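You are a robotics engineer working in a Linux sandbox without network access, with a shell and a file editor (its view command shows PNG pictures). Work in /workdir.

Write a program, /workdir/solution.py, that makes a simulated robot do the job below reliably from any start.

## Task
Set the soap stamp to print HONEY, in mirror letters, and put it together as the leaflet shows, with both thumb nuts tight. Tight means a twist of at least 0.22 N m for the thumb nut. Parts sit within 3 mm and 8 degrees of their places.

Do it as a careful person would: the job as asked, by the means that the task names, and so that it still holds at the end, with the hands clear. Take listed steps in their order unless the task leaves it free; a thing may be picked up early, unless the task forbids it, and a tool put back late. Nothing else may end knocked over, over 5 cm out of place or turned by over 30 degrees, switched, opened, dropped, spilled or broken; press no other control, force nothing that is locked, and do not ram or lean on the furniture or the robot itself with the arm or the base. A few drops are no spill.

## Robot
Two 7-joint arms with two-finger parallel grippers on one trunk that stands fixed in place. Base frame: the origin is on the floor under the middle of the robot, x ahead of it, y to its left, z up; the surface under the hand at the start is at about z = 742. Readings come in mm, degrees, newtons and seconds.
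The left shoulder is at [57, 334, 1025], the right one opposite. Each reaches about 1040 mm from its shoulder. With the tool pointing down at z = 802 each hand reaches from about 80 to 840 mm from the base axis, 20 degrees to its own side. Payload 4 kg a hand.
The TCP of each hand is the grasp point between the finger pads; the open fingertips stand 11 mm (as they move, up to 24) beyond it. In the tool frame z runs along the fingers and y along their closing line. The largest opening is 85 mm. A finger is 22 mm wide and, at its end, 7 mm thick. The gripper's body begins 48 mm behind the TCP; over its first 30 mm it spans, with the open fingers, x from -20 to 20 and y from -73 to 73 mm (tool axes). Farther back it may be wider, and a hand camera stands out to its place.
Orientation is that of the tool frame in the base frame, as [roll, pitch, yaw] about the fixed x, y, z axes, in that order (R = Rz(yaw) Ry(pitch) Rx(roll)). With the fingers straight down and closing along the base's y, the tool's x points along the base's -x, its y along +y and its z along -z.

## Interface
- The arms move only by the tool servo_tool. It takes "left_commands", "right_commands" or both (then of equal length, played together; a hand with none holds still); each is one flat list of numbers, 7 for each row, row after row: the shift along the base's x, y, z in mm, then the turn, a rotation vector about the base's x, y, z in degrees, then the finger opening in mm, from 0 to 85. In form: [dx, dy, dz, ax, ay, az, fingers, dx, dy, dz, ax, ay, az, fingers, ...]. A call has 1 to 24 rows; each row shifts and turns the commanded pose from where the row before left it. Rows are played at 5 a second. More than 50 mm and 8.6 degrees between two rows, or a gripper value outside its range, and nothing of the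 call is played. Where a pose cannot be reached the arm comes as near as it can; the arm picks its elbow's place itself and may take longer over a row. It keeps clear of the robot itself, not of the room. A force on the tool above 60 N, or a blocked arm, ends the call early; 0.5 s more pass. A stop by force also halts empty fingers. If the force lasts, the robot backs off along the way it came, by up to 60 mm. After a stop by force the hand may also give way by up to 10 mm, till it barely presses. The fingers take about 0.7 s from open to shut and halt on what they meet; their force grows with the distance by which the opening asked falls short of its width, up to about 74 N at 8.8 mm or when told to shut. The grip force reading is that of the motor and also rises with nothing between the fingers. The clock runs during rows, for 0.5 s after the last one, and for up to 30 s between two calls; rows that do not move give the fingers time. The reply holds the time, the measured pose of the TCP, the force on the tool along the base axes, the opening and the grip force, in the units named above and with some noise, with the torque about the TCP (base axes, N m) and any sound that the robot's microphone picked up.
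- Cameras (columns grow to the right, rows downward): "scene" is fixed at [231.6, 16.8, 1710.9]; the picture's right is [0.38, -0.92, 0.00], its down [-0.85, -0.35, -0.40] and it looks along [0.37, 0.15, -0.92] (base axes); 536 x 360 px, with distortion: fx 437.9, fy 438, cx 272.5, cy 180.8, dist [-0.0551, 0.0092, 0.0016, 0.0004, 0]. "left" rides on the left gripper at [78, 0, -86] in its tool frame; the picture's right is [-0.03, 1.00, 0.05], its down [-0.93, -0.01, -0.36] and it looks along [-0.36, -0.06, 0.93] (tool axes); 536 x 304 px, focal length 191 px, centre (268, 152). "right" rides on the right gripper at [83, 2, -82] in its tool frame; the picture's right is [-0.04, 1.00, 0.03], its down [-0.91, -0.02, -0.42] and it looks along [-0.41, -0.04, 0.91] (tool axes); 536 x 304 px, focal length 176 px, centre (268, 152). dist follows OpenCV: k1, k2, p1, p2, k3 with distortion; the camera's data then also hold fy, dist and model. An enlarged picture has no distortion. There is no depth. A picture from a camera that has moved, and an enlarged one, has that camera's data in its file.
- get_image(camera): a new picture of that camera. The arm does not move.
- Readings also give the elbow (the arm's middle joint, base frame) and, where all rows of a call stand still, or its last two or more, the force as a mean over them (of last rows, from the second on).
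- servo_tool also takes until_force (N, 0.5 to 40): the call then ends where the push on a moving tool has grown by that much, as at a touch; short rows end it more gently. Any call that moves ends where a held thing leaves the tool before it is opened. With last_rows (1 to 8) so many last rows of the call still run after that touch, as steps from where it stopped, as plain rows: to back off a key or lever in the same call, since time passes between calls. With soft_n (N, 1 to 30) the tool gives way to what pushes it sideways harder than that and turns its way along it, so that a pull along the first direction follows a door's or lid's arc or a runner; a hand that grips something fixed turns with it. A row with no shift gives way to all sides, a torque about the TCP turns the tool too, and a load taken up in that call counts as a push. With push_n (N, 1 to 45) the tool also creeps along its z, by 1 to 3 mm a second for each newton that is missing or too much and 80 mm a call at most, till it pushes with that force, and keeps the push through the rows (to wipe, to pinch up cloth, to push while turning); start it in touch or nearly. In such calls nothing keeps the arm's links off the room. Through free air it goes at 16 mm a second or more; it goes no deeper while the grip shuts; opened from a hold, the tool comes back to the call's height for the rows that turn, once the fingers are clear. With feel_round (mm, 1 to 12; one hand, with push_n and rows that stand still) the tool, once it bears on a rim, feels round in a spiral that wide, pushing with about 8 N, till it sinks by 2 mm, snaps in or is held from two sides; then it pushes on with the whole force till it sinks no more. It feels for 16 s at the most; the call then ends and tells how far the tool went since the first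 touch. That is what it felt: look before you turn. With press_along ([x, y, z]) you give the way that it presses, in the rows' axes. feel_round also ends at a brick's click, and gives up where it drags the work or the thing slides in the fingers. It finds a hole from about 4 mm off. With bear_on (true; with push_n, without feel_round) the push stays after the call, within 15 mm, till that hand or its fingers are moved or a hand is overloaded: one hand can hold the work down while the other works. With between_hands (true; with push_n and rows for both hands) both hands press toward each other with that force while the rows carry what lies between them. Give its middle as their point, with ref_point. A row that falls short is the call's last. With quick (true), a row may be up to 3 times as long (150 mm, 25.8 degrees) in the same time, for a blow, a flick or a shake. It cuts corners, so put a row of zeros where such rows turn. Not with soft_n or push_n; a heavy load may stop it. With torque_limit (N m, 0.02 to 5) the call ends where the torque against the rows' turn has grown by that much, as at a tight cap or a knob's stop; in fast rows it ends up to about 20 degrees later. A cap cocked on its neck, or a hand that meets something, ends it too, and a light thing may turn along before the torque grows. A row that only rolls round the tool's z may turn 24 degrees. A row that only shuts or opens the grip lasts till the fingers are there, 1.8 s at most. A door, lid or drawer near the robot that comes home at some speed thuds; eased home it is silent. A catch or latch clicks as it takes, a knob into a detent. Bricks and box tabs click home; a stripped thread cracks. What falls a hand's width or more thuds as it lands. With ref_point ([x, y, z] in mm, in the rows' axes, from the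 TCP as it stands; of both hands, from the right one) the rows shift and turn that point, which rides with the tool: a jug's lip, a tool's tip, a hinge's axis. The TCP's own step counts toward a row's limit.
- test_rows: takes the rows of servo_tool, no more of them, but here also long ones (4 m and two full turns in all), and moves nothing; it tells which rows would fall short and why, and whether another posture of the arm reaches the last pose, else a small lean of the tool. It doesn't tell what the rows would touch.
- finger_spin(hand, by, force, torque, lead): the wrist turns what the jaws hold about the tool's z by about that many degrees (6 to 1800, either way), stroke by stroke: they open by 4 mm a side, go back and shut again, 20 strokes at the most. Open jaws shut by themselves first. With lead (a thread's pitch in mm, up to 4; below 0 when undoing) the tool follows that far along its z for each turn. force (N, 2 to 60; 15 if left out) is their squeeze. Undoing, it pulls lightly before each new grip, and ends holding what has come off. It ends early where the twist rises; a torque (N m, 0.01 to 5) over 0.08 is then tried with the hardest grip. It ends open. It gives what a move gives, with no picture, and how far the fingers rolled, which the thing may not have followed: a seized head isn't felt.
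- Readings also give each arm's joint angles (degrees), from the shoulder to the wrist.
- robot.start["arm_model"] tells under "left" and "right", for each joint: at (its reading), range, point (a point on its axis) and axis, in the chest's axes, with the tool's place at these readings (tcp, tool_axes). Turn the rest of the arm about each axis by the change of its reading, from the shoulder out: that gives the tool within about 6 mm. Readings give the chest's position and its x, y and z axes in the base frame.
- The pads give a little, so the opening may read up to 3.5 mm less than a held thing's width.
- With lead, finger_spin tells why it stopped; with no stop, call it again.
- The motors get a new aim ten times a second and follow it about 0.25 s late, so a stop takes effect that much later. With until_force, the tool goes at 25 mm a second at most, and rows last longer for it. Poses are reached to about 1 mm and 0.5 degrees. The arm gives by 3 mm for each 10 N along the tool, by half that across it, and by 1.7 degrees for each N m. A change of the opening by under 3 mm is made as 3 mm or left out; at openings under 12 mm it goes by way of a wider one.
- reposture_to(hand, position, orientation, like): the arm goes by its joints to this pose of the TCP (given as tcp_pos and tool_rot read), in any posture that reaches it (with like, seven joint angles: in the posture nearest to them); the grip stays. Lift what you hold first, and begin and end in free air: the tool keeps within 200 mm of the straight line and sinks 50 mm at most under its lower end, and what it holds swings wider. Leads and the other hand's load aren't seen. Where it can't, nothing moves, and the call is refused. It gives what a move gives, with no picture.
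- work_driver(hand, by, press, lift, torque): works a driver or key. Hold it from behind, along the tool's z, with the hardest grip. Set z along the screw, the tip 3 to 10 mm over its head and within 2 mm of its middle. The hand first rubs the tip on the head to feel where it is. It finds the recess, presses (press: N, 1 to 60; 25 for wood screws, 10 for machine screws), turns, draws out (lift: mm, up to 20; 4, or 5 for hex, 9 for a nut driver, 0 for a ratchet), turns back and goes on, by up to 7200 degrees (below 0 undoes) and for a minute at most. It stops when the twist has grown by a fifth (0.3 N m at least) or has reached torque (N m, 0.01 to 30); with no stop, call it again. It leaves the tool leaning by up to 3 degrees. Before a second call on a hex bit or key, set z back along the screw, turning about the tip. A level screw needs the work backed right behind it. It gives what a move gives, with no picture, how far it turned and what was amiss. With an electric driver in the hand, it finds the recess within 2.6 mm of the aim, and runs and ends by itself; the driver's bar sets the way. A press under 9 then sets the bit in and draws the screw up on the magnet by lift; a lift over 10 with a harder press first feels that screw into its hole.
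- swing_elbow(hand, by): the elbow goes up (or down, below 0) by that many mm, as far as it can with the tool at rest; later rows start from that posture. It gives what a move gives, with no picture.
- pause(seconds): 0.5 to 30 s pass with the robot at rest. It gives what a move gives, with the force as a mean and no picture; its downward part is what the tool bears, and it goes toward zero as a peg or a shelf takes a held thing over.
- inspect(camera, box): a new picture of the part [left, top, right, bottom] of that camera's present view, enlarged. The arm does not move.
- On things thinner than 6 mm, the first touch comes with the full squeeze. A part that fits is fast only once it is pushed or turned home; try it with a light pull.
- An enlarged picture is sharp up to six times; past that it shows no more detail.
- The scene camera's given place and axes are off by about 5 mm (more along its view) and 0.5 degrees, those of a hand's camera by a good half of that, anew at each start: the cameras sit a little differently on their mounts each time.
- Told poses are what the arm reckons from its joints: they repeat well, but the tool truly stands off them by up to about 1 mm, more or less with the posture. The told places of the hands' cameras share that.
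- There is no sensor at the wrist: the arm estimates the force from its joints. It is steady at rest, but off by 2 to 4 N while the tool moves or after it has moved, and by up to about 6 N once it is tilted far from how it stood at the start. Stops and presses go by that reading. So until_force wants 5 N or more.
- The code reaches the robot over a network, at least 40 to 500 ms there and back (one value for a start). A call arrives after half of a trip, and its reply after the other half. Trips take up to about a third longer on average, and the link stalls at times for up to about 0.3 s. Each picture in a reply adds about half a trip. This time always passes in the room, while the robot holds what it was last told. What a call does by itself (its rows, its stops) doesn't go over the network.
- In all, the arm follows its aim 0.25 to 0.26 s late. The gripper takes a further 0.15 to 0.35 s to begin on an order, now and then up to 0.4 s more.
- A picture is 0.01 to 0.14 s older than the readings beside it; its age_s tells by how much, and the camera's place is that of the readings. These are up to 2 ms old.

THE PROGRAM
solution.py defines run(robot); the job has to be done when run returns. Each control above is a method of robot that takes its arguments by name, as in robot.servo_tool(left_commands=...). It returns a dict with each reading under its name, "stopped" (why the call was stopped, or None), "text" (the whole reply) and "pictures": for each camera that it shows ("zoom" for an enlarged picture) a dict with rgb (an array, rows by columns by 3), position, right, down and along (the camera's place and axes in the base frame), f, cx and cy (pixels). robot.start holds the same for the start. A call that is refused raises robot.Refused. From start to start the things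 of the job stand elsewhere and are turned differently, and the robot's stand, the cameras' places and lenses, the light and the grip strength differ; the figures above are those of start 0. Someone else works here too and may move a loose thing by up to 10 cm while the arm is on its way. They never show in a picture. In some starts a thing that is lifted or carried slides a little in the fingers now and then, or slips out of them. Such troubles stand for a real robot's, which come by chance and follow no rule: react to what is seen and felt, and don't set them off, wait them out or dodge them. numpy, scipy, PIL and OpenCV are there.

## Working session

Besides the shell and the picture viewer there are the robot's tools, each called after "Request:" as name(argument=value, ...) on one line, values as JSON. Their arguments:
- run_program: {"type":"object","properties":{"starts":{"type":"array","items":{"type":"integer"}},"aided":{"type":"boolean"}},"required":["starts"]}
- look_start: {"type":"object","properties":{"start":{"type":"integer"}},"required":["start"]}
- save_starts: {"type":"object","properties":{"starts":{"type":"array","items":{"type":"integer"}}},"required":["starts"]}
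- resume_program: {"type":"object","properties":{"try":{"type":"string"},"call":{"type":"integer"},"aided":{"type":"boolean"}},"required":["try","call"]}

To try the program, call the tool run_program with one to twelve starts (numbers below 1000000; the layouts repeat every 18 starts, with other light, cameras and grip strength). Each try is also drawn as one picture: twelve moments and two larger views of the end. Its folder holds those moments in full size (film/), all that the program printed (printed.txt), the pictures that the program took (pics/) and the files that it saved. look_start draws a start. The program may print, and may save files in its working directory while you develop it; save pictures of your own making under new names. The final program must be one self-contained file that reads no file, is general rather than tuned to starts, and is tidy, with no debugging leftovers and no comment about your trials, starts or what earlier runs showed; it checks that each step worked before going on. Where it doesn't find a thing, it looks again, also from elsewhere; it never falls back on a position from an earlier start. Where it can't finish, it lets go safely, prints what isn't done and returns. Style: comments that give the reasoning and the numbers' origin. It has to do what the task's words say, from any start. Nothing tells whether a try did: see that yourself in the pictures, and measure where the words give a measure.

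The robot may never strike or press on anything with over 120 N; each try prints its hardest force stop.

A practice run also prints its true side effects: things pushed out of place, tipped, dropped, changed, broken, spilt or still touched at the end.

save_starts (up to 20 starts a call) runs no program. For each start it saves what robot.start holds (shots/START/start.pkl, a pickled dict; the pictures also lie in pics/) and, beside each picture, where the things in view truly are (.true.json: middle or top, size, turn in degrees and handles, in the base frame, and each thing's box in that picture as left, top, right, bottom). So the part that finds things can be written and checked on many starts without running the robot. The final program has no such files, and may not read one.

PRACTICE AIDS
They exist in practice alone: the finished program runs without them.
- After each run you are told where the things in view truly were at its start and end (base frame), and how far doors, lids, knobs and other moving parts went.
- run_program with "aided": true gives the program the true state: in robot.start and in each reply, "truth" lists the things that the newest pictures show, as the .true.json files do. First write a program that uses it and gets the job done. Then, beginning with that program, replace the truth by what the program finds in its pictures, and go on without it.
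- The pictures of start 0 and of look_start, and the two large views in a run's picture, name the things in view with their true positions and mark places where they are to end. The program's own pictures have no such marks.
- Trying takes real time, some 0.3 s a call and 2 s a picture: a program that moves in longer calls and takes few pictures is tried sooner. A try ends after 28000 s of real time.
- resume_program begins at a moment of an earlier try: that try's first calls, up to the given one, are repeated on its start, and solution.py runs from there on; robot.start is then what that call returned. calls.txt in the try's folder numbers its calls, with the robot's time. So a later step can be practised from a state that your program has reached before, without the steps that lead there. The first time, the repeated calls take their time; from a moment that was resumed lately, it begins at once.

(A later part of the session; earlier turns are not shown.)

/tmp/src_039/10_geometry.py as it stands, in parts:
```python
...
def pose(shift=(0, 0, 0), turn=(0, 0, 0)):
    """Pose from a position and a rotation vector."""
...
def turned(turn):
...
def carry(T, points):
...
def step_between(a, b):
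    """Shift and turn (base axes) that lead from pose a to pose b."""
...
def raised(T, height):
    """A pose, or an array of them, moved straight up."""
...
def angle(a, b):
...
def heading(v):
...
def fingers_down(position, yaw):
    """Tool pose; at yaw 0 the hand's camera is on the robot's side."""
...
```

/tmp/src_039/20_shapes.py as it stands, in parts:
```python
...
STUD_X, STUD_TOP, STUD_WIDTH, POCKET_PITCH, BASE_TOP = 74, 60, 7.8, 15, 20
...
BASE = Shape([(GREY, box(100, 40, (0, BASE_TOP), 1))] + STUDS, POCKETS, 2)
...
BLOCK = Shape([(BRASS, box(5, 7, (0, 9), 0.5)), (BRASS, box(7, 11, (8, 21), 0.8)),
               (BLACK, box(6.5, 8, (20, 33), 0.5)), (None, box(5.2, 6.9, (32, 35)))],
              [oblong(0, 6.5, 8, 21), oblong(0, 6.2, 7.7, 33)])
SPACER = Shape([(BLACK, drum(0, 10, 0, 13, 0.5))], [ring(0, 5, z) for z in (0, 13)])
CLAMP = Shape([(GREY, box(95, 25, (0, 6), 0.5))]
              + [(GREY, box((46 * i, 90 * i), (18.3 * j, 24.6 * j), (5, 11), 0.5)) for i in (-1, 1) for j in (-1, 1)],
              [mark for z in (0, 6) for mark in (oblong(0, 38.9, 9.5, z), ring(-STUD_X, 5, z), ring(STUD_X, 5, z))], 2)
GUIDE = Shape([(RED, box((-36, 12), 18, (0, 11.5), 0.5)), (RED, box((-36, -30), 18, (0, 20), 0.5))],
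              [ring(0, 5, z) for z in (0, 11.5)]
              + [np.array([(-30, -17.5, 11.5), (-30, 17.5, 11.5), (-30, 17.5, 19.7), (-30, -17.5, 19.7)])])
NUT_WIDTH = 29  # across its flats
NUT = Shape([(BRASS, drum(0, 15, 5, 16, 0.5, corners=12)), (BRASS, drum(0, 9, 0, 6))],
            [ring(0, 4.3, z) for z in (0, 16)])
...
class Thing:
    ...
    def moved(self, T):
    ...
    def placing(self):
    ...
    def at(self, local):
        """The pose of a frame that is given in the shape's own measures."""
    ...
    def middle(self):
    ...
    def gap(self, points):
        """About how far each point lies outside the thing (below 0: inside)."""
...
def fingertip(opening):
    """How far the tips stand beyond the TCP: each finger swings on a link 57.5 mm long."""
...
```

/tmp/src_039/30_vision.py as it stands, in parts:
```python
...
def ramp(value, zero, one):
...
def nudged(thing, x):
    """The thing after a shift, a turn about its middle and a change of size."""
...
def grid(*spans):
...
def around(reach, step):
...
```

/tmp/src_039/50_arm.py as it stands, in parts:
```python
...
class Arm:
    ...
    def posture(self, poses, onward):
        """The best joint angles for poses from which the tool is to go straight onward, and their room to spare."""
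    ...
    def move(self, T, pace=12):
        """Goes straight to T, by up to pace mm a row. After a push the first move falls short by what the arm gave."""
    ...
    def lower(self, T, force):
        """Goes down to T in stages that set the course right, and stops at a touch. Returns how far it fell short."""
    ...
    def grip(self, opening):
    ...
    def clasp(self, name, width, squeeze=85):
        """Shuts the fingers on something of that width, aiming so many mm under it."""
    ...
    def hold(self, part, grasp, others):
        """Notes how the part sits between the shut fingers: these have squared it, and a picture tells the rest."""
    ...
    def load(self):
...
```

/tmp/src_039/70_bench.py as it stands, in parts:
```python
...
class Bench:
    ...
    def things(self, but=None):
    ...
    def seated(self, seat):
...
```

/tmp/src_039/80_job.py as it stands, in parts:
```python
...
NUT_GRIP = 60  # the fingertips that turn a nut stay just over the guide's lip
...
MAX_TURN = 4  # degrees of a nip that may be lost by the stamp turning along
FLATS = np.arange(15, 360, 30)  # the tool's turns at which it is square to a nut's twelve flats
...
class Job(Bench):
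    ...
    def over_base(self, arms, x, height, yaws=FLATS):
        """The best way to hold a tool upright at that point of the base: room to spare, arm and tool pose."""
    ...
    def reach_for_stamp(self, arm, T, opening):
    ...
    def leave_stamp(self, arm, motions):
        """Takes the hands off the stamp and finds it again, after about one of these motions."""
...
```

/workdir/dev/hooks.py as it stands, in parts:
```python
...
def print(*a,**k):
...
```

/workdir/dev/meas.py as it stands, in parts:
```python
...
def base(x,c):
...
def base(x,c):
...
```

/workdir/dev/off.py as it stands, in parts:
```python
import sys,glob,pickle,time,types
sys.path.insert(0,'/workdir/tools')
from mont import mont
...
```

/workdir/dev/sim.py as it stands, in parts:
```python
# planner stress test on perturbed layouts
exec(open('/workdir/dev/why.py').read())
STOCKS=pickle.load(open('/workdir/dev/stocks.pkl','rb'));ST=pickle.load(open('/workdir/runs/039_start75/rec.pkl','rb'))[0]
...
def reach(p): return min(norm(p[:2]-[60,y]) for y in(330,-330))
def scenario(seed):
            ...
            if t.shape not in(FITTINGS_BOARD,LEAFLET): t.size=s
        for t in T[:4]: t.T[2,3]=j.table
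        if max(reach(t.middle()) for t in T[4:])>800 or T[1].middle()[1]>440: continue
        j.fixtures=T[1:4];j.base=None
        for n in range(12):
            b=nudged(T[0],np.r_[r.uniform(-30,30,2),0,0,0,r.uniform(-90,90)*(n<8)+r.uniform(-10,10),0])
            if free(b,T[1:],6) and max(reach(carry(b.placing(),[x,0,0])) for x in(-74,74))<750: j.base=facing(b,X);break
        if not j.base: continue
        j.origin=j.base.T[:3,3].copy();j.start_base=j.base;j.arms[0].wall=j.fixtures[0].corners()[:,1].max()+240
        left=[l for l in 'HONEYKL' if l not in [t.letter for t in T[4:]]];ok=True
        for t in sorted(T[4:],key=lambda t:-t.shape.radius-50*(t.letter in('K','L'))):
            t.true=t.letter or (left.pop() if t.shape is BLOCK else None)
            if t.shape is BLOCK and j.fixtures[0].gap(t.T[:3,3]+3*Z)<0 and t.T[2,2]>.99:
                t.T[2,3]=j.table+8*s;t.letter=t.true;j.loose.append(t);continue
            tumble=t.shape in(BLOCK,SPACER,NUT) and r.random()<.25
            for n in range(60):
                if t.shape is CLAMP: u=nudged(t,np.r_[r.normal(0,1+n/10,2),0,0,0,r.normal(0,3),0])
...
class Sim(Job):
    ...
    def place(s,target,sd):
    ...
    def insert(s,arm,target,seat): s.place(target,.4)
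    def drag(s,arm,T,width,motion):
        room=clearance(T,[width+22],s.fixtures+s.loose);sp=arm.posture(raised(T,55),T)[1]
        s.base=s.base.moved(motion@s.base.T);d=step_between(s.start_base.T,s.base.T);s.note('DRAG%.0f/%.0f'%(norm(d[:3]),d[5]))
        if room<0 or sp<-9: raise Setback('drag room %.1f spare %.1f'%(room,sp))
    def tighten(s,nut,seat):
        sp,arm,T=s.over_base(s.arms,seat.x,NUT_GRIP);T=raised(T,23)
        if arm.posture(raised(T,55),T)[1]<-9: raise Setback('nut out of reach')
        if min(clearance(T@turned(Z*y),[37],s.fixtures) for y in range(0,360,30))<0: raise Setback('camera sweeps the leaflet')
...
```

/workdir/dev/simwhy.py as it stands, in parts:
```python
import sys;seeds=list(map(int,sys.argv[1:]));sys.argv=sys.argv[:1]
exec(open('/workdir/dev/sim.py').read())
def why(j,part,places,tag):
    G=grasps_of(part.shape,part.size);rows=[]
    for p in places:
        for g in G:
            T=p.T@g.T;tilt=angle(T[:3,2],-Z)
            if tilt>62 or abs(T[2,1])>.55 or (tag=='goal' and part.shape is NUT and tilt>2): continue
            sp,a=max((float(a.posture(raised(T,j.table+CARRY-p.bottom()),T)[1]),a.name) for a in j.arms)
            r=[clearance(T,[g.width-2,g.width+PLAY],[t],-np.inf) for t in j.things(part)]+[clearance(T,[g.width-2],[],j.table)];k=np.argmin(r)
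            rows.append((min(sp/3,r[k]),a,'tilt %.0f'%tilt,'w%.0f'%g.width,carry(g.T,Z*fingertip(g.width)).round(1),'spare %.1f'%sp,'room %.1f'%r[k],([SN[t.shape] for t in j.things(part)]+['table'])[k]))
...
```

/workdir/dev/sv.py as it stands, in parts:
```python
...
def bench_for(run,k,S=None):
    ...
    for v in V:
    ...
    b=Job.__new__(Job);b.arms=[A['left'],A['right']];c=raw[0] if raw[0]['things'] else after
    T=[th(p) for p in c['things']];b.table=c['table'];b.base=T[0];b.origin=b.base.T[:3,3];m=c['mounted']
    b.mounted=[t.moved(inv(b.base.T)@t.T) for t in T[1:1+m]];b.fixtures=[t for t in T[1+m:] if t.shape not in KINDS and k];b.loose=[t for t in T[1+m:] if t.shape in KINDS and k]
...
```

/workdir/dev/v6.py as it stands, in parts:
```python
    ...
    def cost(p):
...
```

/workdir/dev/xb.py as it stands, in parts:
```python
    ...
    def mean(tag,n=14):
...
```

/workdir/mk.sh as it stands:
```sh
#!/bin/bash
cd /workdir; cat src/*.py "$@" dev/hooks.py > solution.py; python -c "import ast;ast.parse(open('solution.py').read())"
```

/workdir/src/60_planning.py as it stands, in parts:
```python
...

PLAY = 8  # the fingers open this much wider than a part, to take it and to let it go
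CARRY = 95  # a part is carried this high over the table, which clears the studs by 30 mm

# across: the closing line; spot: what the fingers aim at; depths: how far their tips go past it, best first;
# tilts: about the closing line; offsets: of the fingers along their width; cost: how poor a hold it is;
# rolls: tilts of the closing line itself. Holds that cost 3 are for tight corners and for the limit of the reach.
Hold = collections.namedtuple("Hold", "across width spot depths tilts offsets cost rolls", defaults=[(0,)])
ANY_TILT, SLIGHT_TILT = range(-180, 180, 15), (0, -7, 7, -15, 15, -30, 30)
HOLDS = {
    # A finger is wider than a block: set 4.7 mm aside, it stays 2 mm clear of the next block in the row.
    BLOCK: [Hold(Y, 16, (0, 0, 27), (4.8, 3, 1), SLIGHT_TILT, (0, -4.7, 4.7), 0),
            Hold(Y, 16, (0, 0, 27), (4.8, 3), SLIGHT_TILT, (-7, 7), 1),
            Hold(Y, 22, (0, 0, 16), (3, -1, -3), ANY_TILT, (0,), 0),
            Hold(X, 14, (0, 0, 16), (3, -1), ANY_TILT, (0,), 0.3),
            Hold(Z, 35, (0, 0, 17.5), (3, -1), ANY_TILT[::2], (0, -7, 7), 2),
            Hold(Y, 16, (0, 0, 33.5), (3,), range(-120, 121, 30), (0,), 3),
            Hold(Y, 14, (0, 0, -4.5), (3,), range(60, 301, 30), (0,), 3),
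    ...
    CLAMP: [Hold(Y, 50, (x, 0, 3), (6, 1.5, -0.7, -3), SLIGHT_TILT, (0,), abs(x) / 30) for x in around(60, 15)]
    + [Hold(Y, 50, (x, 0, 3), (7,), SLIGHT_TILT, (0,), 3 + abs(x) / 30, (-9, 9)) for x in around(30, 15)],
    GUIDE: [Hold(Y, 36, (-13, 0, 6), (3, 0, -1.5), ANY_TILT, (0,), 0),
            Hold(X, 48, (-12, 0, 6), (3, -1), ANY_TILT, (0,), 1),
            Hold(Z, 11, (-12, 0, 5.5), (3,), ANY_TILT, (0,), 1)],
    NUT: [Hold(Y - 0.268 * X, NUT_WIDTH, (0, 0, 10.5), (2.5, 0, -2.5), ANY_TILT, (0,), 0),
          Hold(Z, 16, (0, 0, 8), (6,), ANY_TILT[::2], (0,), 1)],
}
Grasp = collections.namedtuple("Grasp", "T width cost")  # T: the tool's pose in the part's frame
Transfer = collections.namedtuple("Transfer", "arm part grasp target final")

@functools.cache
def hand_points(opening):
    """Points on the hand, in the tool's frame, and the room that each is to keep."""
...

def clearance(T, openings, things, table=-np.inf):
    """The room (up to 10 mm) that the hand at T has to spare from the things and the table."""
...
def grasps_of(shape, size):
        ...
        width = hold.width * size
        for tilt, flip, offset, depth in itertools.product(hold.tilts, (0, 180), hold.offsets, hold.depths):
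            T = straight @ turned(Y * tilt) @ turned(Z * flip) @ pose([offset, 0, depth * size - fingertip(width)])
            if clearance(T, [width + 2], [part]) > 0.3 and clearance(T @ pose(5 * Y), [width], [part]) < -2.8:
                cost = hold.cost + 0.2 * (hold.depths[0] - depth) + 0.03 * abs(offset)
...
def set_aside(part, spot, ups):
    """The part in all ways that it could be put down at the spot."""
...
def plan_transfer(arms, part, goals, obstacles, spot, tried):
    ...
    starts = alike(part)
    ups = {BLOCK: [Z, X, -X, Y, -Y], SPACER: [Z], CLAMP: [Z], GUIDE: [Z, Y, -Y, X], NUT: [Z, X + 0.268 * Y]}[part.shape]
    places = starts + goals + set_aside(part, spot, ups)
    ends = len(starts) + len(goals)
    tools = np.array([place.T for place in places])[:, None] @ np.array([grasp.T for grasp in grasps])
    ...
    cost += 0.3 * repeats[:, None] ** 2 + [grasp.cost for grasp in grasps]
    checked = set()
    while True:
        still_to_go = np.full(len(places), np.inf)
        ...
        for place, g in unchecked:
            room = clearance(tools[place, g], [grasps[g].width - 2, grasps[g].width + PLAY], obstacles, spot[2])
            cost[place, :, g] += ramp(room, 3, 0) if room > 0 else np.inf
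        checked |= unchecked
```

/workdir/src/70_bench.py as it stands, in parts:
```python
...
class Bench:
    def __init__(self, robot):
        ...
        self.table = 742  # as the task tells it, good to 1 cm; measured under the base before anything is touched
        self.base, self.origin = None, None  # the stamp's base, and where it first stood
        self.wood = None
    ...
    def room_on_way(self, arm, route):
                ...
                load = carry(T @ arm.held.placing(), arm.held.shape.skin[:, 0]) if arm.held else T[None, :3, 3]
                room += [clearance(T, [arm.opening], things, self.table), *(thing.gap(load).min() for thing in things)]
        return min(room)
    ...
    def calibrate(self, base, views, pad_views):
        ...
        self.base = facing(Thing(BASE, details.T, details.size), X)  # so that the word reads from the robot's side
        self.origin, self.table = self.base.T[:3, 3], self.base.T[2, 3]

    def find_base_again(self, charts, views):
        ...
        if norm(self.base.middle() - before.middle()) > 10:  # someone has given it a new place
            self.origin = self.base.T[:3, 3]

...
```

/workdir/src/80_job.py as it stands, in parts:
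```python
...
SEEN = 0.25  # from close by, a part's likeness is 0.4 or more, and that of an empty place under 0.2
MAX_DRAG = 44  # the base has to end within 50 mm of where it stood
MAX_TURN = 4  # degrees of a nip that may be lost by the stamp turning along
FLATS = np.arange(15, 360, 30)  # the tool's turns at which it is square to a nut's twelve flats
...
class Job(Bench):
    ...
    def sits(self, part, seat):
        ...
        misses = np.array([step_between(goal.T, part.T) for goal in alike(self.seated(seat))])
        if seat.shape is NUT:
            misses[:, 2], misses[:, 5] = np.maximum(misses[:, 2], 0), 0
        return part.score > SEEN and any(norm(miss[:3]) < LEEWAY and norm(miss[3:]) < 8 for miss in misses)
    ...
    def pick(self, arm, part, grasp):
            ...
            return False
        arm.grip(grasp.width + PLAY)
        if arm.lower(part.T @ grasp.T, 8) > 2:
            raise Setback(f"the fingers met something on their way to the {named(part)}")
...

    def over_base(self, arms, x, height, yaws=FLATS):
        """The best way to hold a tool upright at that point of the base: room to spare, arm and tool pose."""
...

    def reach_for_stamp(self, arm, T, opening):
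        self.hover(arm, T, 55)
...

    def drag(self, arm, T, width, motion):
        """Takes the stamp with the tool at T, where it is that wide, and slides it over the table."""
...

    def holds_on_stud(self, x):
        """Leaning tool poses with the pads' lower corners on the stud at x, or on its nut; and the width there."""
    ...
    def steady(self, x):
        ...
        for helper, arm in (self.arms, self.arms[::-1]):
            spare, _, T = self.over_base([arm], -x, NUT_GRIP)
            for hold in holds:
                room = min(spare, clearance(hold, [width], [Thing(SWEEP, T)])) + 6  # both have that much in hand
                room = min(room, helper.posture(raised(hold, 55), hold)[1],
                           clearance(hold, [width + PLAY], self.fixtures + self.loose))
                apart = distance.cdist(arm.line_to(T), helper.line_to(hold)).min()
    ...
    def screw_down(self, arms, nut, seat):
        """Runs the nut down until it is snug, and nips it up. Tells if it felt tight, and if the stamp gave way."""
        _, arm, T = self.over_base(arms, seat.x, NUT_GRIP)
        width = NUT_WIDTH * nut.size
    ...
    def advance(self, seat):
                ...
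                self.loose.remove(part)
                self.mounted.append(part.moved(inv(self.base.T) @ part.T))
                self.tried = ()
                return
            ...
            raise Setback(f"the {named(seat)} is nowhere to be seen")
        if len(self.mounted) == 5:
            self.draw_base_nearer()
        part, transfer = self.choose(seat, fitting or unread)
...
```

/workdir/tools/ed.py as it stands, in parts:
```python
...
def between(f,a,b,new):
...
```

```bash
cd /workdir && python - <<'E'
import sys;sys.path.insert(0,'/workdir/tools');from ed import *
between('60','        for tilt, flip, offset, depth in','            if clearance(T, [width + 2]','''        ways = itertools.product(hold.rolls, hold.tilts, (0, 180), hold.offsets, hold.depths)
        for roll, tilt, flip, offset, depth in ways:
            T = straight @ turned(X * roll) @ turned(Y * tilt) @ turned(Z * flip)
            T = T @ pose([offset, 0, depth * size - fingertip(width)])
''')
sub('60','''            room = clearance(tools[place, g], [grasps[g].width - 2, grasps[g].width + PLAY], obstacles, spot[2])
            cost[place, :, g] += ramp(room, 3, 0) if room > 0 else np.inf
''','''            shut, ajar, wide = (clearance(tools[place, g], grasps[g].width + play, obstacles, spot[2])
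                                for play in (-2, SCANT_PLAY, PLAY))
            possible = min(shut, ajar if place < len(starts) else wide) > 0
            cost[place, :, g] += ramp(min(shut, wide), 3, 0) + 8 * (wide <= 0) if possible else np.inf
''')
sub('60','''PLAY = 8  # the fingers open this much wider than a part, to take it and to let it go
''','''PLAY = 8  # the fingers open this much wider than a part, to take it and to let it go
SCANT_PLAY = 3  # enough to take it from a tight corner, as a close look places it to 1 mm
''')
between('60','def clearance(','@functools.cache','''def clearance(T, opening, things, table=-np.inf):
    """The room (up to 10 mm) that the hand at T has to spare from the things and the table."""
    points, room = hand_points(round(opening, 1))
    points = carry(T, points)
    least = min(10, (points[:, 2] - room).min() - table - 0.8)
    for thing in things:
        corners = thing.corners()
        near = ((points > corners.min(0) - 14) & (points < corners.max(0) + 14)).all(1)
        if near.any():
            least = min(least, (thing.gap(points[near]) - room[near]).min())
    return least


''')
sub('60','clearance(T, [width + 2], [part]) > 0.3 and clearance(T @ pose(5 * Y), [width], [part])','clearance(T, width + 2, [part]) > 0.3 and clearance(T @ pose(5 * Y), width, [part])')
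sub('70','clearance(T, [arm.opening], things','clearance(T, arm.opening, things')
sub('80','clearance(hold, [width], [Thing','clearance(hold, width, [Thing')
sub('80','clearance(hold, [width + PLAY], self','clearance(hold, width + PLAY, self')
sub('80','''        arm.grip(grasp.width + PLAY)
        if arm.lower(part.T @ grasp.T, 8) > 2:''','''        room = clearance(part.T @ grasp.T, grasp.width + PLAY, self.things(part))
        arm.grip(grasp.width + np.clip(PLAY + 2 * room, SCANT_PLAY, PLAY))
        if arm.lower(part.T @ grasp.T, 8) > 2:''')
sub('80','''                self.mounted.append(part.moved(inv(self.base.T) @ part.T))
''','''                T = part.T if seat.shape is NUT else self.seated(seat).T  # the seat places it better than a picture
                self.mounted.append(part.moved(inv(self.base.T) @ T))
''')
between('80','    def drag(self','    def holds_on_stud','''    def drag(self, goal):
        """Takes the stamp by the middle of its clamp, and slides it over the table until its base has that pose."""
        width, motion = HOLDS[CLAMP][0].width * self.base.size, goal @ inv(self.base.T)
        _, arm, T = self.over_base(self.arms, 0, BASE_TOP + 10, (0, 180))  # the fingertips reach 3 mm under the clamp
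        self.reach_for_stamp(arm, raised(T, fingertip(width)), width + 22)
        arm.clasp("stamp", width)
        arm.move(motion @ arm.T, 2)
        arm.grip(70)
        self.leave_stamp(arm, [motion])

    def draw_base_nearer(self):
        """Nuts are turned with the tool upright. If a stud is too far out for that, the stamp is slid nearer."""
        def excess(base):
            studs = carry(base.placing(), [X * -STUD_X, X * STUD_X])[:, :2]
            return distance.cdist(studs, [arm.shoulder[:2] for arm in self.arms]).min(1).max() - UPRIGHT_REACH

        def room(step):
            rim = carry(nudged(self.base, step).placing(), BASE.skin[:, 0])
            return min(3, *(thing.gap(rim).min() for thing in self.fixtures + self.loose))

        if excess(self.base) <= 0:
            return
        steps = grid(around(MAX_DRAG, 4), around(MAX_DRAG, 4), [0], [0], [0], around(MAX_SWIVEL, 5), [0])
        for step in sorted(steps, key=lambda step: max(excess(nudged(self.base, step)), -8) + norm(step) / 10):
            total = step_between(self.origin, nudged(self.base, step).T)
            if (norm(total[:3]) <= MAX_DRAG and norm(total[3:]) <= MAX_SWIVEL
                    and min(room(step), room(step / 2)) >= room(0 * step)):
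                return self.drag(nudged(self.base, step).T) if step.any() else None

    def turns_along(self, arm, stud):
        """Whether the stamp has turned with the nut, as on a smooth table. If so, it is set back."""
        before = self.base.T
        self.leave_stamp(arm, [pose(stud, -Z * turn) @ pose(-stud) for turn in (0, 11, 22)])
        if angle(before[:3, 0], self.base.T[:3, 0]) < MAX_TURN:
            return False
        self.drag(before)
        return True

''')
sub('80','''        if len(self.mounted) == 5:
''','''        if seat.shape is NUT:
''')
sub('80','''MAX_DRAG = 44  # the base has to end within 50 mm of where it stood
''','''UPRIGHT_REACH = 700  # how far out from its shoulder an upright hand can work on a nut and rise from it
MAX_DRAG, MAX_SWIVEL = 44, 16  # the base has to end within 50 mm and 30 degrees of how it stood
''')
sub('70','self.origin, self.table = self.base.T[:3, 3], self.base.T[2, 3]','self.origin, self.table = self.base.T, self.base.T[2, 3]')
sub('70','self.origin = self.base.T[:3, 3]','self.origin = self.base.T')
sub('70',"and where it first stood","and the pose in which it first stood")
s=open('dev/sim.py').read()
s=s.replace("j.origin=j.base.T[:3,3].copy()","j.origin=j.base.T.copy()").replace("""    def drag(s,arm,T,width,motion):
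        room=clearance(T,[width+22],""","""    def drag(s,goal):
        width=50*s.base.size;motion=goal@inv(s.base.T);_,arm,T=s.over_base(s.arms,0,30,(0,180));T=raised(T,fingertip(width))
        room=clearance(T,width+22,""").replace("[37],","37,")
open('dev/sim.py','w').write(s)
for f in('dev/simwhy.py','dev/why.py'):
    s=open(f).read().replace("clearance(T,[g.width-2,g.width+PLAY],[t],-np.inf)","min(clearance(T,g.width+q,[t]) for q in(-2,SCANT_PLAY if 'pick' in tag else PLAY))").replace("[g.width-2],[]","g.width-2,[]");open(f,'w').write(s)
E
grep -n -A8 -E "^def (nudged|around|grid|ramp)" src/30_vision.py; grep -n "STUD_WIDTH\|clearance(" src/*.py
cat > dev/simrun.sh <<'E'
cd /workdir; export OMP_NUM_THREADS=1 OPENBLAS_NUM_THREADS=1
timeout ${3:-550} python dev/sim.py range $1 $2 2 > /tmp/s0.txt 2>&1 &
timeout ${3:-550} python dev/sim.py range $(($1+1)) $2 2 > /tmp/s1.txt 2>&1; wait
cat /tmp/s0.txt /tmp/s1.txt | wc -l; grep -hE "FAIL|Error" /tmp/s0.txt /tmp/s1.txt
E
OMP_NUM_THREADS=1 python dev/simwhy.py 14 32 44 66 108 45 53 85
```

```text
32:def ramp(value, zero, one):
33-    return np.clip((value - zero) / (one - zero), 0, 1)
34-
35-
36-def colour_layers(image, wood_warmth, wood_redness, blue_warmth):
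37-    """How much each pixel looks black, brass, red, blue, grey, and any of these.
38-
39-    Judging against the table and the blue boards takes out a camera's colour
40-    cast: bare metal is about 0.35 warmer than the boards, whatever the wood.
--
228:def nudged(thing, x):
229-    """The thing after a shift, a turn about its middle and a change of size."""
230-    middle = thing.middle()
231-    other = thing.moved(pose(middle + x[:3], x[3:6]) @ pose(-middle) @ thing.T)
232-    other.size += x[6]
233-    return other
234-
235-
236-def fit(thing, views, others=(), reaches=(2, 1.5, 1, 0.7, 0.5), rise=3, tilt=0, size=0):
--
267:def grid(*spans):
268-    return np.stack(np.meshgrid(*spans, indexing="ij"), -1).reshape(-1, len(spans)).astype(float)
269-
270-
271:def around(reach, step):
272-    return np.arange(-round(reach / step), round(reach / step) + 1) * step
273-
274-
275-def likeness(thing, views, others, step, shifts=np.zeros((1, 3))):
276-    """How well the pictures bear the thing out, from 0 to 1, for each shift. Scant evidence counts for less."""
277-    total = sum((view.evidence(thing, others, shifts, step) for view in views), np.zeros((3, 2, len(shifts))))
278-    edges, inside, outside = total[:, 0] / (total[:, 1] + 1)
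279-    return edges * (0.25 + 0.75 * inside) * (1 - 0.7 * outside)
src/20_shapes.py:67:STUD_X, STUD_TOP, STUD_WIDTH, POCKET_PITCH, BASE_TOP = 74, 60, 7.8, 15, 20
src/20_shapes.py:69:STUDS = [(GREY, np.r_[drum(tip[:, 0].mean(), STUD_WIDTH / 2, BASE_TOP - 2, STUD_TOP - 2), tip]) for tip in STUD_TIPS]
src/60_planning.py:49:def clearance(T, opening, things, table=-np.inf):
src/60_planning.py:74:            if clearance(T, width + 2, [part]) > 0.3 and clearance(T @ pose(5 * Y), width, [part]) < -2.8:
src/60_planning.py:139:            shut, ajar, wide = (clearance(tools[place, g], grasps[g].width + play, obstacles, spot[2])
src/70_bench.py:40:                room += [clearance(T, arm.opening, things, self.table), *(thing.gap(load).min() for thing in things)]
src/80_job.py:77:        room = clearance(part.T @ grasp.T, grasp.width + PLAY, self.things(part))
src/80_job.py:218:        width, height = (NUT_WIDTH, STUD_TOP + 2) if last.shape is NUT else (STUD_WIDTH, STUD_TOP - 2.5)
src/80_job.py:230:                room = min(spare, clearance(hold, width, [Thing(SWEEP, T)])) + 6  # both have that much in hand
src/80_job.py:232:                           clearance(hold, width + PLAY, self.fixtures + self.loose))
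14 Y E N bl! O H> H> H sp sp cl(3.0) gu> gu> gu gu DRAG29/-15  FAIL drag room 10.0 spare -13.7
   pick nut [ 563.5 -330.5  759. ] y-75.4 t0.0 s0.72 reach 503
       right tilt 45 w28 [-1.7 -0.4 11.9] spare 15.0 room 6.1 FITTINGS_BOARD
   pick nut [ 625.6 -177.4  759. ] y-37.8 t0.0 s0.71 reach 586
       right tilt 45 w28 [-1.7 -0.4 11.9] spare 15.0 room 6.1 FITTINGS_BOARD
   goal nut [666.1  65.8 808.3] y-75.4 t0.0 s0.00 reach 661
       left tilt 0 w28 [0.  0.  7.8] spare 15.0 room 10.0 BASE
32 bl!>(2.2) bl!>(2.2) bl! Y E N bl! O H sp sp cl:30 gu gu> gu DRAG8/-5 nu nu> nu  
44 bl!>(4.3) bl! bl! Y E N O H sp sp cl(3.0) gu gu nu nu  
66 Y> Y E N O H> H sp:60 sp cl(3.0) gu gu DRAG16/15 nu> nu> nu nu  
108 Y E bl!>(3.0) bl! N bl! O H(1.2) sp sp cl gu  FAIL no hand can take the bar guide to its place
   pick guide [ 617.  -313.4  762. ] y80.2 t0.0 s0.68 reach 557
       right tilt 0 w34 [-12.2   0.    5.6] spare 15.0 room 5.3 FITTINGS_BOARD
   goal guide [720.2 -33.8 790.6] y-16.3 t0.0 s0.00 reach 724
       right tilt 15 w34 [-12.6   0.    7. ] spare 15.0 room -0.0 CLAMP
       right tilt 15 w45 [-11.3  -0.2   6.5] spare 15.0 room -1.7 BLOCK
       right tilt 45 w34 [-13.2   0.    6.6] spare 15.0 room -3.5 GUIDE
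45 Y E N O H sp:30 sp cl(3.0) gu gu> gu DRAG36/15 nu> nu> nu nu  
53 Y> Y E N O H(1.2):30 sp sp cl:30 gu> gu> gu gu DRAG20/-5  FAIL drag room 10.0 spare -13.7
   pick nut [ 580.1 -294.3  764.6] y151.1 t0.0 s0.75 reach 521
       right tilt 15 w30 [0.6 0.2 8.3] spare 15.0 room 6.4 FITTINGS_BOARD
   pick nut [ 636.6 -144.2  764.6] y151.1 t0.0 s0.74 reach 606
       right tilt 15 w30 [0.6 0.2 8.3] spare 15.0 room 6.4 FITTINGS_BOARD
   goal nut [709.   90.8 817.4] y-94.6 t0.0 s0.00 reach 692
       left tilt 0 w30 [0.  0.  8.2] spare 15.0 room 10.0 BASE
85 bl!> bl! Y E N O H sp sp cl:30 gu> gu gu DRAG44/-15 nu nu> nu  
```

```bash
cd /workdir && python - <<'E'
import sys;sys.path.insert(0,'/workdir/tools');from ed import *
s=open('src/60_planning.py').read()
s=s.replace("(0,), 3),","(0,), 7),").replace("9), 3)","9), 7)").replace("3 + abs(x) / 30","7 + abs(x) / 30").replace("Holds that cost 3 are for tight corners and for the limit of the reach.","Holds that cost 7 are a last resort, in a corner or far out.")
open('src/60_planning.py','w').write(s)
sub('60','''            Hold(X, 48, (-12''','''            Hold(Y, 36, (-24, 0, 8), (1, -1), SLIGHT_TILT, (0,), 0.7),
            Hold(X, 48, (-12''')
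sub('80','''        """Takes the stamp by the middle of its clamp, and slides it over the table until its base has that pose."""
        width, motion = HOLDS[CLAMP][0].width * self.base.size, goal @ inv(self.base.T)
        _, arm, T = self.over_base(self.arms, 0, BASE_TOP + 10, (0, 180))  # the fingertips reach 3 mm under the clamp
''','''        """Slides the stamp over the table to that pose, held by its clamp, with the fingertips 3 mm under this."""
        width, motion = HOLDS[CLAMP][0].width * self.base.size, goal @ inv(self.base.T)
        _, arm, T = self.over_base(self.arms, around(60, 30), BASE_TOP + 10, (0, 180))
''')
between('80','    def over_base','    def reach_for_stamp','''    def over_base(self, arms, xs, height, yaws=FLATS):
        """The best way to hold a tool upright at one of these points of the base: room to spare, arm and tool pose."""
        options = []
        for arm, x, yaw in itertools.product(arms, xs, yaws):
            T = self.base.at(fingers_down([x, 0, height], yaw))
            joints, spare = arm.posture(raised(T, 75), T)
            bother = abs(x - np.mean(xs)) / 8 + abs(joints[6]) / 100 + norm(T[:3, 3] - arm.T[:3, 3]) / 200
            options.append((spare - bother, arm, T))
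        return max(options, key=lambda option: option[0])

''')
sub('80','self.over_base([arm], -x, NUT_GRIP)','self.over_base([arm], [-x], NUT_GRIP)')
sub('80','self.over_base(arms, seat.x, NUT_GRIP)','self.over_base(arms, [seat.x], NUT_GRIP)')
s=open('dev/sim.py').read().replace("s.over_base(s.arms,0,30","s.over_base(s.arms,around(60,30),30").replace("s.over_base(s.arms,seat.x,","s.over_base(s.arms,[seat.x],");open('dev/sim.py','w').write(s)
E
bash dev/simrun.sh 0 400 560
```

```text
89
```

```bash
cd /workdir && grep -hE "DRAG|\([2-9]" /tmp/s0.txt /tmp/s1.txt | cut -c1-150; bash dev/simrun.sh 90 600 2400
```

```text
14 L3 s0.97 24s 20 Y E N bl! O H> H> H sp sp cl>(1.3) cl(1.3) gu> gu> gu gu DRAG29/-15 nu> nu> nu nu  
24 L11 s1.01 12s 13 Y>(2.0) Y:30 E N O H sp sp cl gu gu nu nu  
30 L13 s0.93 12s 15 Y> Y E N O:30 bl!> bl! H sp sp cl gu gu DRAG11/5 nu nu  
32 L8 s0.99 15s 18 bl!>(2.2) bl!>(2.2) bl! Y E N bl! O H sp sp cl:30 gu gu> gu DRAG8/-5 nu nu> nu  
34 L3 s0.93 21s 17 Y> Y E N bl! O H:45 sp sp:60 cl gu> gu gu DRAG8/10 nu> nu> nu nu  
38 L5 s1.04 10s 15 Y E N O H sp sp cl:30 gu> gu gu DRAG20/15 nu> nu> nu nu  
40 L3 s1.07 7s 14 Y E N O H sp sp cl gu gu DRAG8/15 nu> nu> nu nu  
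44 L8 s0.98 14s 15 bl!>(8.3) bl! bl! Y E N O H sp sp cl(2.0):30 gu gu nu nu  
50 L14 s1.01 10s 16 Y E>(2.0) E> E N bl! O H sp sp cl gu gu nu nu> nu  
52 L5 s1.00 14s 13 Y E N O H sp:30 sp cl(2.0):30 gu gu nu nu> nu  
54 L8 s0.93 14s 14 Y E N bl!>(2.2) bl! O H sp sp cl gu gu nu nu  
56 L10 s1.08 7s 12 Y E N O H sp sp cl gu gu DRAG32/15 nu nu  
58 L0 s0.96 8s 14 Y>(2.2) Y:30 bl! E N O H sp sp cl gu gu nu nu  
66 L3 s0.96 19s 16 Y> Y E N O H> H sp:60 sp cl(7.0) gu gu DRAG16/15 nu> nu> nu nu  
68 L17 s1.00 14s 14 Y E N bl!> bl! O H sp sp cl:30 gu gu DRAG43/-15 nu nu  
72 L17 s0.94 14s 15 Y:45 E N bl!> bl! O H> H sp sp cl gu gu DRAG37/10 nu nu  
84 L8 s1.04 11s 14 Y E N O H sp sp cl(2.0):30 gu gu> gu DRAG8/-5 nu nu> nu  
1 L11 s0.98 12s 14 Y E N O H>(2.0) H:45 sp sp cl gu gu nu nu> nu  
7 L6 s0.95 23s 12 Y E N O H sp sp:60 cl gu gu DRAG43/15 nu nu  
9 L13 s1.02 17s 15 Y E N O>(2.2) O> O H sp sp cl gu gu> gu DRAG28/-15 nu nu  
15 L3 s0.98 10s 13 Y E N O H> H sp sp cl gu gu DRAG39/-15 nu nu  
23 L10 s0.97 24s 15 Y E N O bl!> bl! H sp sp(1.4):60 cl:30 gu:30 gu DRAG12/10 nu nu> nu  
27 L3 s0.94 19s 12 Y E N O H sp sp:60 cl gu gu DRAG9/-15 nu nu  
37 L10 s1.02 12s 17 bl!>(2.2) bl! Y E> E N O H sp sp cl gu gu:30 DRAG32/10 nu> nu nu> nu  
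41 L8 s0.94 14s 14 Y>(2.2) Y:30 E N O H sp sp cl:30 gu gu nu nu> nu  
45 L3 s1.04 10s 14 Y E N O H sp:30 sp cl(7.0) gu gu DRAG36/15 nu> nu> nu nu  
47 L12 s0.99 14s 15 bl!> bl! Y E N O H sp sp cl:30 gu gu DRAG27/-15 nu nu> nu  
49 L10 s1.05 13s 16 Y E N O bl!>(2.2) bl! H sp sp:60 cl gu> gu gu:30 DRAG29/10 nu nu> nu  
53 L3 s1.03 12s 16 Y> Y E N O H(1.2):30 sp sp cl:30 gu> gu:30 gu DRAG20/-5 nu> nu> nu nu  
55 L5 s0.95 14s 18 bl!> bl! Y E N O H sp:30 sp cl(3.3):30 gu> gu> gu gu DRAG9/10 nu nu> nu> nu  
57 L5 s1.00 9s 15 bl!> bl! Y E N O H sp sp cl(2.0):30 gu> gu:30 gu nu nu  
59 L14 s0.94 9s 13 Y E N O H sp sp cl gu gu DRAG11/10 nu nu> nu  
61 L13 s1.03 8s 14 Y> Y E N O> O H:30 sp sp cl gu gu DRAG18/5 nu nu  
71 L5 s1.07 9s 12 Y E N O H sp:30 sp cl(2.0):30 gu:30 gu nu nu  
85 L10 s0.99 11s 16 bl!> bl! Y E N O H sp sp cl:30 gu> gu gu DRAG44/-15 nu nu> nu  
87 L6 s0.95 34s 14 Y E N(1.2) O H sp:60 sp:60 cl gu gu DRAG14/5 nu nu> nu> nu  
91 L12 s1.05 8s 14 Y E N O H sp sp cl:30 gu gu> gu DRAG8/-5 nu nu> nu  
Still running in the background as job /tmp/bash_jobs.1000/b4499be97ea3 (pid 14825).
```

```bash
cd /workdir; cat /tmp/s0.txt /tmp/s1.txt | wc -l; grep -hE "FAIL|Error" /tmp/s0.txt /tmp/s1.txt; cat dev/mkres.py; ps aux | grep sim.py | head -3
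```

```text
207
292 L6 s1.04 32s 6 Y E N:30 O H sp  FAIL no hand can take the spacer to its place
229 L2 s0.92 17s 15 bl!> bl! Y E N O H sp sp cl gu gu nu> nu> nu  FAIL no hand can take the thumb nut to its place
# python dev/mkres.py run view_index  -> dev/res.py : restores the job's state as of that view
exec(open('/workdir/dev/off.py').read())
run,i=sys.argv[1],int(sys.argv[2]);R=rawviews(run);c=R[i]
st,L=pickle.load(open(f'/workdir/runs/{run}/rec.pkl','rb'))
blob=pickle.dumps((st,{k:c[k] for k in('things','mounted','table')},{h:[(r['mount'],r['palette']) for r in R if r['arm']==h][-1] for h in('left','right')}))
open('/workdir/dev/res.py','w').write(f'''
import pickle as _p0,types as _ty
_st,_c,_M=_p0.loads({blob!r})
_init=Bench.__init__
def _ri(j,robot):
    _init(j,_ty.SimpleNamespace(start=_st))
    for a in j.arms:
        a.robot=robot;a.note(robot.start);a.mount,a.palette=_M[a.name];a.opening=min(85,a.width)
    T=[]
    for p in _c['things']:
        t=Thing(globals()[p[0]],p[1],p[2]);t.letter,t.score=p[3:];T.append(t)
    m=_c['mounted'];j.table=_c['table'];j.base=T[0];j.origin=j.base.T[:3,3];j.mounted=[t.moved(inv(j.base.T)@t.T) for t in T[1:1+m]]
    j.fixtures=[t for t in T[1+m:] if t.shape not in KINDS];j.loose=[t for t in T[1+m:] if t.shape in KINDS]
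Bench.__init__=_ri
''')
agent    14830  0.0  0.0   7696  2996 ?        S    20:16   0:00 timeout 2400 python dev/sim.py range 90 600 2
agent    14831  0.0  0.0   7696  3076 ?        S    20:16   0:00 timeout 2400 python dev/sim.py range 91 600 2
```

```bash
cd /workdir && pkill -f dev/sim.py; sleep 1; OMP_NUM_THREADS=1 python dev/simwhy.py 292 229; awk '{print $4}' /tmp/s0.txt /tmp/s1.txt | sort -n | tail -5
```

```text
292 Y E N:30 O H sp  FAIL no hand can take the spacer to its place
   pick spacer [ 687.1 -102.4  756.6] y0.0 t90.0 s0.62 reach 667
       right tilt 15 w21 [-2.2  0.   1. ] spare 15.0 room 5.1 table
   goal spacer [624.5 -19.7 773.7] y-124.6 t0.0 s0.00 reach 644
       left tilt 30 w21 [-1.3  0.   9. ] spare 15.0 room 4.8 BASE
229 bl!> bl! Y E N O H sp sp cl gu gu nu> nu> nu  FAIL no hand can take the thumb nut to its place
   pick nut [ 712.6 -222.3  757.7] y41.4 t180.0 s0.67 reach 661
       right tilt 0 w27 [-0.  -0.   7.4] spare 15.0 room -0.2 FITTINGS_BOARD
       right tilt 30 w27 [-1.1 -0.3 11.7] spare -13.7 room -1.9 table
       right tilt 30 w27 [0.  0.  9.7] spare -13.7 room -5.9 LEAFLET
   goal nut [493.5   1.6 812. ] y-176.6 t0.0 s0.00 reach 544
       right tilt 0 w27 [0.  0.  7.4] spare 15.0 room 10.0 BASE
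40s
46s
61s
76s
85s
```

View /tmp/a.png

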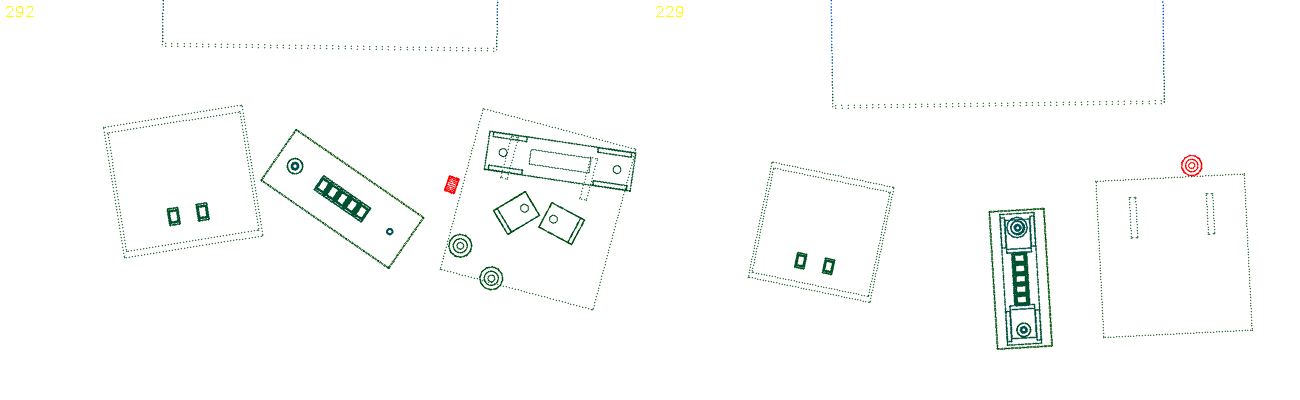

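```bash
cd /workdir && python - <<'E'
import sys;sys.path.insert(0,'/workdir/tools');from ed import *
sub('60','''          Hold(Z, 16, (0, 0, 8), (6,), ANY_TILT[::2], (0,), 1)],
}
''','''          Hold(Z, 16, (0, 0, 8), (6,), ANY_TILT[::2], (0,), 1),
          Hold(Y - 0.268 * X, NUT_WIDTH, (0, 0, 10.5), (0, -2.5), ANY_TILT[::2], (-7, 7), 7)],
}
# Which of a part's directions may point up at a stop on the table.
STOP_UPS = {BLOCK: [Z, X, -X, Y, -Y], SPACER: [Z, X], CLAMP: [Z], GUIDE: [Z, Y, -Y, X], NUT: [Z, X + 0.268 * Y]}
''')
between('60','    ups = {BLOCK: [Z, X','    ends = len(starts)','''    places = starts + goals + set_aside(part, spot, STOP_UPS[part.shape])
''')
sub('60','''    checked = set()
''','''    cost[ends:] += np.reshape([0.3 * (place.T[2, 2] < 0.5) for place in places[ends:]], (-1, 1, 1))  # it may roll
    checked = set()
''')
E
sed -i 's/j.origin=j.base.T\[:3,3\]/j.origin=j.base.T/' dev/mkres.py; sed -i 's/b.origin=b.base.T\[:3,3\]/b.origin=b.base.T/' dev/sv.py;  sed -i 's/j.origin=j.base.T\[:3,3\]/j.origin=j.base.T/' dev/st.py
OMP_NUM_THREADS=1 python dev/simwhy.py 292 229; python dev/mkres.py 039_start73 188; ./mk.sh dev/res.py; awk 'length>120' src/*.py; sed -n '1549,1553p' runs/039_start73/calls.txt | cut -c1-150
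```

```text
292 Y E N:30 O H sp sp> sp:60 cl gu gu nu nu  
229 bl!> bl! Y E N O H sp sp cl gu gu nu> nu> nu  FAIL no hand can take the thumb nut to its place
   pick nut [ 712.6 -222.3  757.7] y41.4 t180.0 s0.67 reach 661
       right tilt 0 w27 [6.8 1.8 7.4] spare 15.0 room 2.8 FITTINGS_BOARD
   goal nut [493.5   1.6 812. ] y-176.6 t0.0 s0.00 reach 544
       right tilt 0 w27 [0.  0.  7.4] spare 15.0 room 10.0 BASE
1549 1508.1 s servo_tool
1550 1509.2 s pause
1551 1509.3 s inspect
1552 1511.1 s servo_tool
1553 1514.9 s reposture_to
```

```bash
cd /workdir && python - <<'E'
import sys;sys.path.insert(0,'/workdir/tools');from ed import *
sub('60','NUT: [Z, X + 0.268 * Y]}','NUT: [Z, -Z, X + 0.268 * Y]}')
E
OMP_NUM_THREADS=1 python dev/simwhy.py 229
cat > dev/x1.py <<'E'

_adv=Job.advance
def _asm(j):
    j.arms[0].wall=614;j.draw_base_nearer()
    # second drag, straight sideways and a turn back
    j.drag(nudged(j.base,np.array([-16,12,0,0,0,-15,0.])).T)
    print(j.base.middle(),heading(j.base.T[:,0]))
Job.assemble=_asm
E
./mk.sh dev/res.py dev/x1.py
```

```text
229 bl!> bl! Y E N O H sp sp cl gu gu nu> nu> nu> nu> nu nu> nu  
```

Request:
resume_program(try="039_start73", call=1551, aided=true)

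```text
start 73: the program ran to its end; ended at 1556 s after 30 calls; force stops 0; side effects: none; picture: runs/040_start73/film.png
truly, at the start (base frame, mm): stamp base middle [670.0, 16.0, 781.0], turned 23.0 degrees; brass letter h block middle [559.0, 180.0, 761.0], turned -146.0 degrees; brass letter o block middle [763.0, 159.0, 756.0], turned 45.0 degrees; brass letter n block middle [640.0, 150.0, 767.0], turned 172.0 degrees; brass letter e block middle [776.0, 261.0, 767.0], turned -64.0 degrees; brass letter y block middle [783.0, 241.0, 767.0], turned 28.0 degrees; window clamp middle [698.0, -242.0, 775.0], turned 69.0 degrees; black spacer middle [662.0, -156.0, 764.0], turned 7.0 degrees; red bar guide middle [623.0, -186.0, 768.0], turned -58.0 degrees; black spacer middle [541.0, -243.0, 764.0], turned 130.0 degrees; red bar guide middle [619.0, -265.0, 768.0], turned -110.0 degrees; thumb nut middle [581.0, -126.0, 765.0], turned -15.0 degrees; thumb nut middle [610.0, -319.0, 765.0], turned 19.0 degrees; brass letter l block middle [618.0, 250.0, 776.0], turned 79.0 degrees; brass letter k block middle [628.0, 292.0, 776.0], turned -101.0 degrees; type board middle [670.0, 262.0, 757.0], turned -101.0 degrees
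truly, at the end (base frame, mm): stamp base middle [616.0, 16.0, 781.0], turned 15.0 degrees; brass letter h block middle [585.0, 8.0, 781.0], turned -165.0 degrees; brass letter o block middle [601.0, 12.0, 781.0], turned 15.0 degrees; brass letter n block middle [616.0, 16.0, 781.0], turned -165.0 degrees; brass letter e block middle [632.0, 20.0, 781.0], turned -165.0 degrees; brass letter y block middle [647.0, 25.0, 781.0], turned -165.0 degrees; window clamp middle [616.0, 16.0, 791.0], turned 15.0 degrees; black spacer middle [540.0, -5.0, 778.0], turned 7.0 degrees; red bar guide middle [680.0, 33.0, 802.0], turned 15.0 degrees; black spacer middle [692.0, 38.0, 778.0], turned 129.0 degrees; red bar guide middle [552.0, -1.0, 802.0], turned -165.0 degrees; thumb nut middle [581.0, -126.0, 765.0], turned -15.0 degrees; thumb nut middle [610.0, -319.0, 765.0], turned 19.0 degrees; brass letter k block middle [628.0, 292.0, 776.0], turned -101.0 degrees; brass letter l block middle [618.0, 250.0, 776.0], turned 79.0 degrees; type board middle [670.0, 262.0, 757.0], turned -101.0 degrees
[616.13  16.54 781.54] -164.88609441905558
Not done: thumb nut, thumb nut.
```

```bash
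cd /workdir && cat runs/040_start73/log.txt | cut -c1-200; python - <<'E'
import pickle
st,L=pickle.load(open('/workdir/runs/040_start73/rec.pkl','rb'))
for n,name,k,r in L:
    h='left' if 'left_commands' in k or k.get('hand')=='left' else 'right'
    print(n,name,h,r[h+'_tcp_pos'],r[h+'_tool_rot'],r[h+'_wrist_force'],r[h+'_gripper_width'])
E
grep -E "PLAN" runs/039_start75/log.txt | head -3 | cut -c1-100;  grep -E "PLAN.*clamp" runs/039_start77/log.txt | cut -c1-200
```

```text
[6 1521 v-1]   CLASP right 53.1/53.3 F 38.5 tilt 0 [634.3   0.6 802. ]
[13 1527 v0]   SEEK d [-4.   4.6  6.4] 4.21 max 18.7
[19 1540 v0]   CLASP right 53.1/53.3 F 38.1 tilt 0 [630.4   5.3 801.2]
[29 1550 v1]   SEEK d [-14.3  11.3 -14.9] 3.93 max 47.8
[29 1550 v1] PRINT [616.13  16.54 781.54] -164.88609441905558
[30 1556 v1] PRINT Not done: thumb nut, thumb nut.
[30 1556 v1] END real 82 cpu 4 mem 120
1 reposture_to right [634.7, 0.5, 856.0] [179.9, 0.0, 23.7] [-2.2, -1.7, 0.1] 76.6
2 servo_tool right [634.5, 0.4, 856.6] [179.9, -0.1, 23.7] [-2.1, -1.8, 0.1] 76.6
3 servo_tool right [634.4, 0.5, 822.1] [179.9, -0.1, 23.7] [-2.4, -1.9, 0.1] 76.6
4 servo_tool right [634.3, 0.8, 807.3] [-179.7, 0.3, 23.7] [-2.9, -2.2, -0.1] 76.6
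5 servo_tool right [634.5, 0.6, 802.0] [179.9, -0.1, 23.7] [-3.7, -0.2, 0.5] 76.6
6 servo_tool right [634.3, 0.6, 802.0] [-180.0, -0.1, 23.7] [-3.6, -0.3, 0.6] 53.1
7 servo_tool right [629.6, 4.5, 802.5] [179.9, -0.4, 30.9] [2.4, 0.2, -0.1] 53.5
8 servo_tool right [626.7, 4.3, 802.1] [179.7, 0.0, 33.4] [-2.1, -1.2, 0.3] 71.0
9 servo_tool right [626.3, 4.8, 872.7] [179.7, 0.0, 33.4] [-1.7, -1.3, -0.9] 71.0
10 pause right [626.4, 4.7, 872.3] [179.7, 0.1, 33.4] [-1.7, -1.4, -0.7] 71.0
14 reposture_to right [630.5, 5.0, 856.7] [-179.8, 0.2, 30.2] [-2.4, -1.9, 0.0] 71.0
15 servo_tool right [630.7, 5.2, 856.6] [-179.8, 0.2, 30.2] [-2.5, -1.8, 0.1] 75.6
16 servo_tool right [630.4, 5.1, 821.8] [179.7, 0.0, 29.7] [-2.8, -0.8, 0.3] 75.6
17 servo_tool right [630.5, 5.4, 808.2] [179.9, -0.5, 30.2] [-2.2, -1.7, 0.4] 75.6
18 servo_tool right [630.5, 5.4, 801.2] [-179.8, 0.2, 29.7] [-0.8, -0.7, 0.2] 75.6
19 servo_tool right [630.4, 5.3, 801.2] [-179.7, 0.2, 29.7] [-0.7, -0.7, 0.3] 53.1
20 servo_tool right [619.4, 14.1, 801.2] [180.0, 0.0, 17.0] [7.2, -3.3, -0.1] 53.5
21 servo_tool right [615.8, 16.3, 802.0] [-179.9, 0.0, 14.0] [7.5, -3.1, -0.1] 53.5
22 servo_tool right [615.9, 16.3, 802.3] [-179.8, 0.0, 14.0] [-2.1, -0.5, -1.4] 71.0
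23 servo_tool right [608.8, 20.4, 871.7] [-179.4, 0.3, 12.6] [-2.5, -0.9, -0.5] 71.0
24 servo_tool right [616.4, 16.5, 872.1] [179.9, 0.4, 14.0] [-3.0, -0.9, -0.7] 71.0
25 servo_tool right [616.3, 16.7, 873.9] [179.9, 0.4, 14.0] [-1.4, -1.2, 0.1] 71.0
26 pause right [616.3, 16.7, 873.6] [179.9, 0.4, 14.0] [-1.4, -1.2, 0.1] 71.0
30 reposture_to right [459.6, -499.9, 1019.8] [-180.0, -0.3, -59.9] [-1.3, -1.4, 0.2] 71.0
[212 118 v21] PLAN left Y [751.3 228.5 756.5] y64.9 t0.0 s0.66 -> Y [636.8  -8.6 767.9] y-1.3 t0.0 s
[251 195 v28] PLAN left E [614.1 275.6 763.9] y92.1 t0.0 s0.53 -> E [650.2  -8.8 767.9] y-1.2 t0.0 s
[292 244 v35] PLAN left N [633.2 127.7 756.5] y72.7 t0.0 s0.66 -> N [664.2  -9.4 767.9] y178.8 t0.0 
[502 602 v70] PLAN right clamp [ 757.2 -185.8  764.2] y-84.3 t0.0 s0.51 -> clamp [649.3 106.1 779.2] y-150.5 t0.0 s0.00 w47.6 tilt 15/15 tip [-1.5  0.  -2.7] final
```

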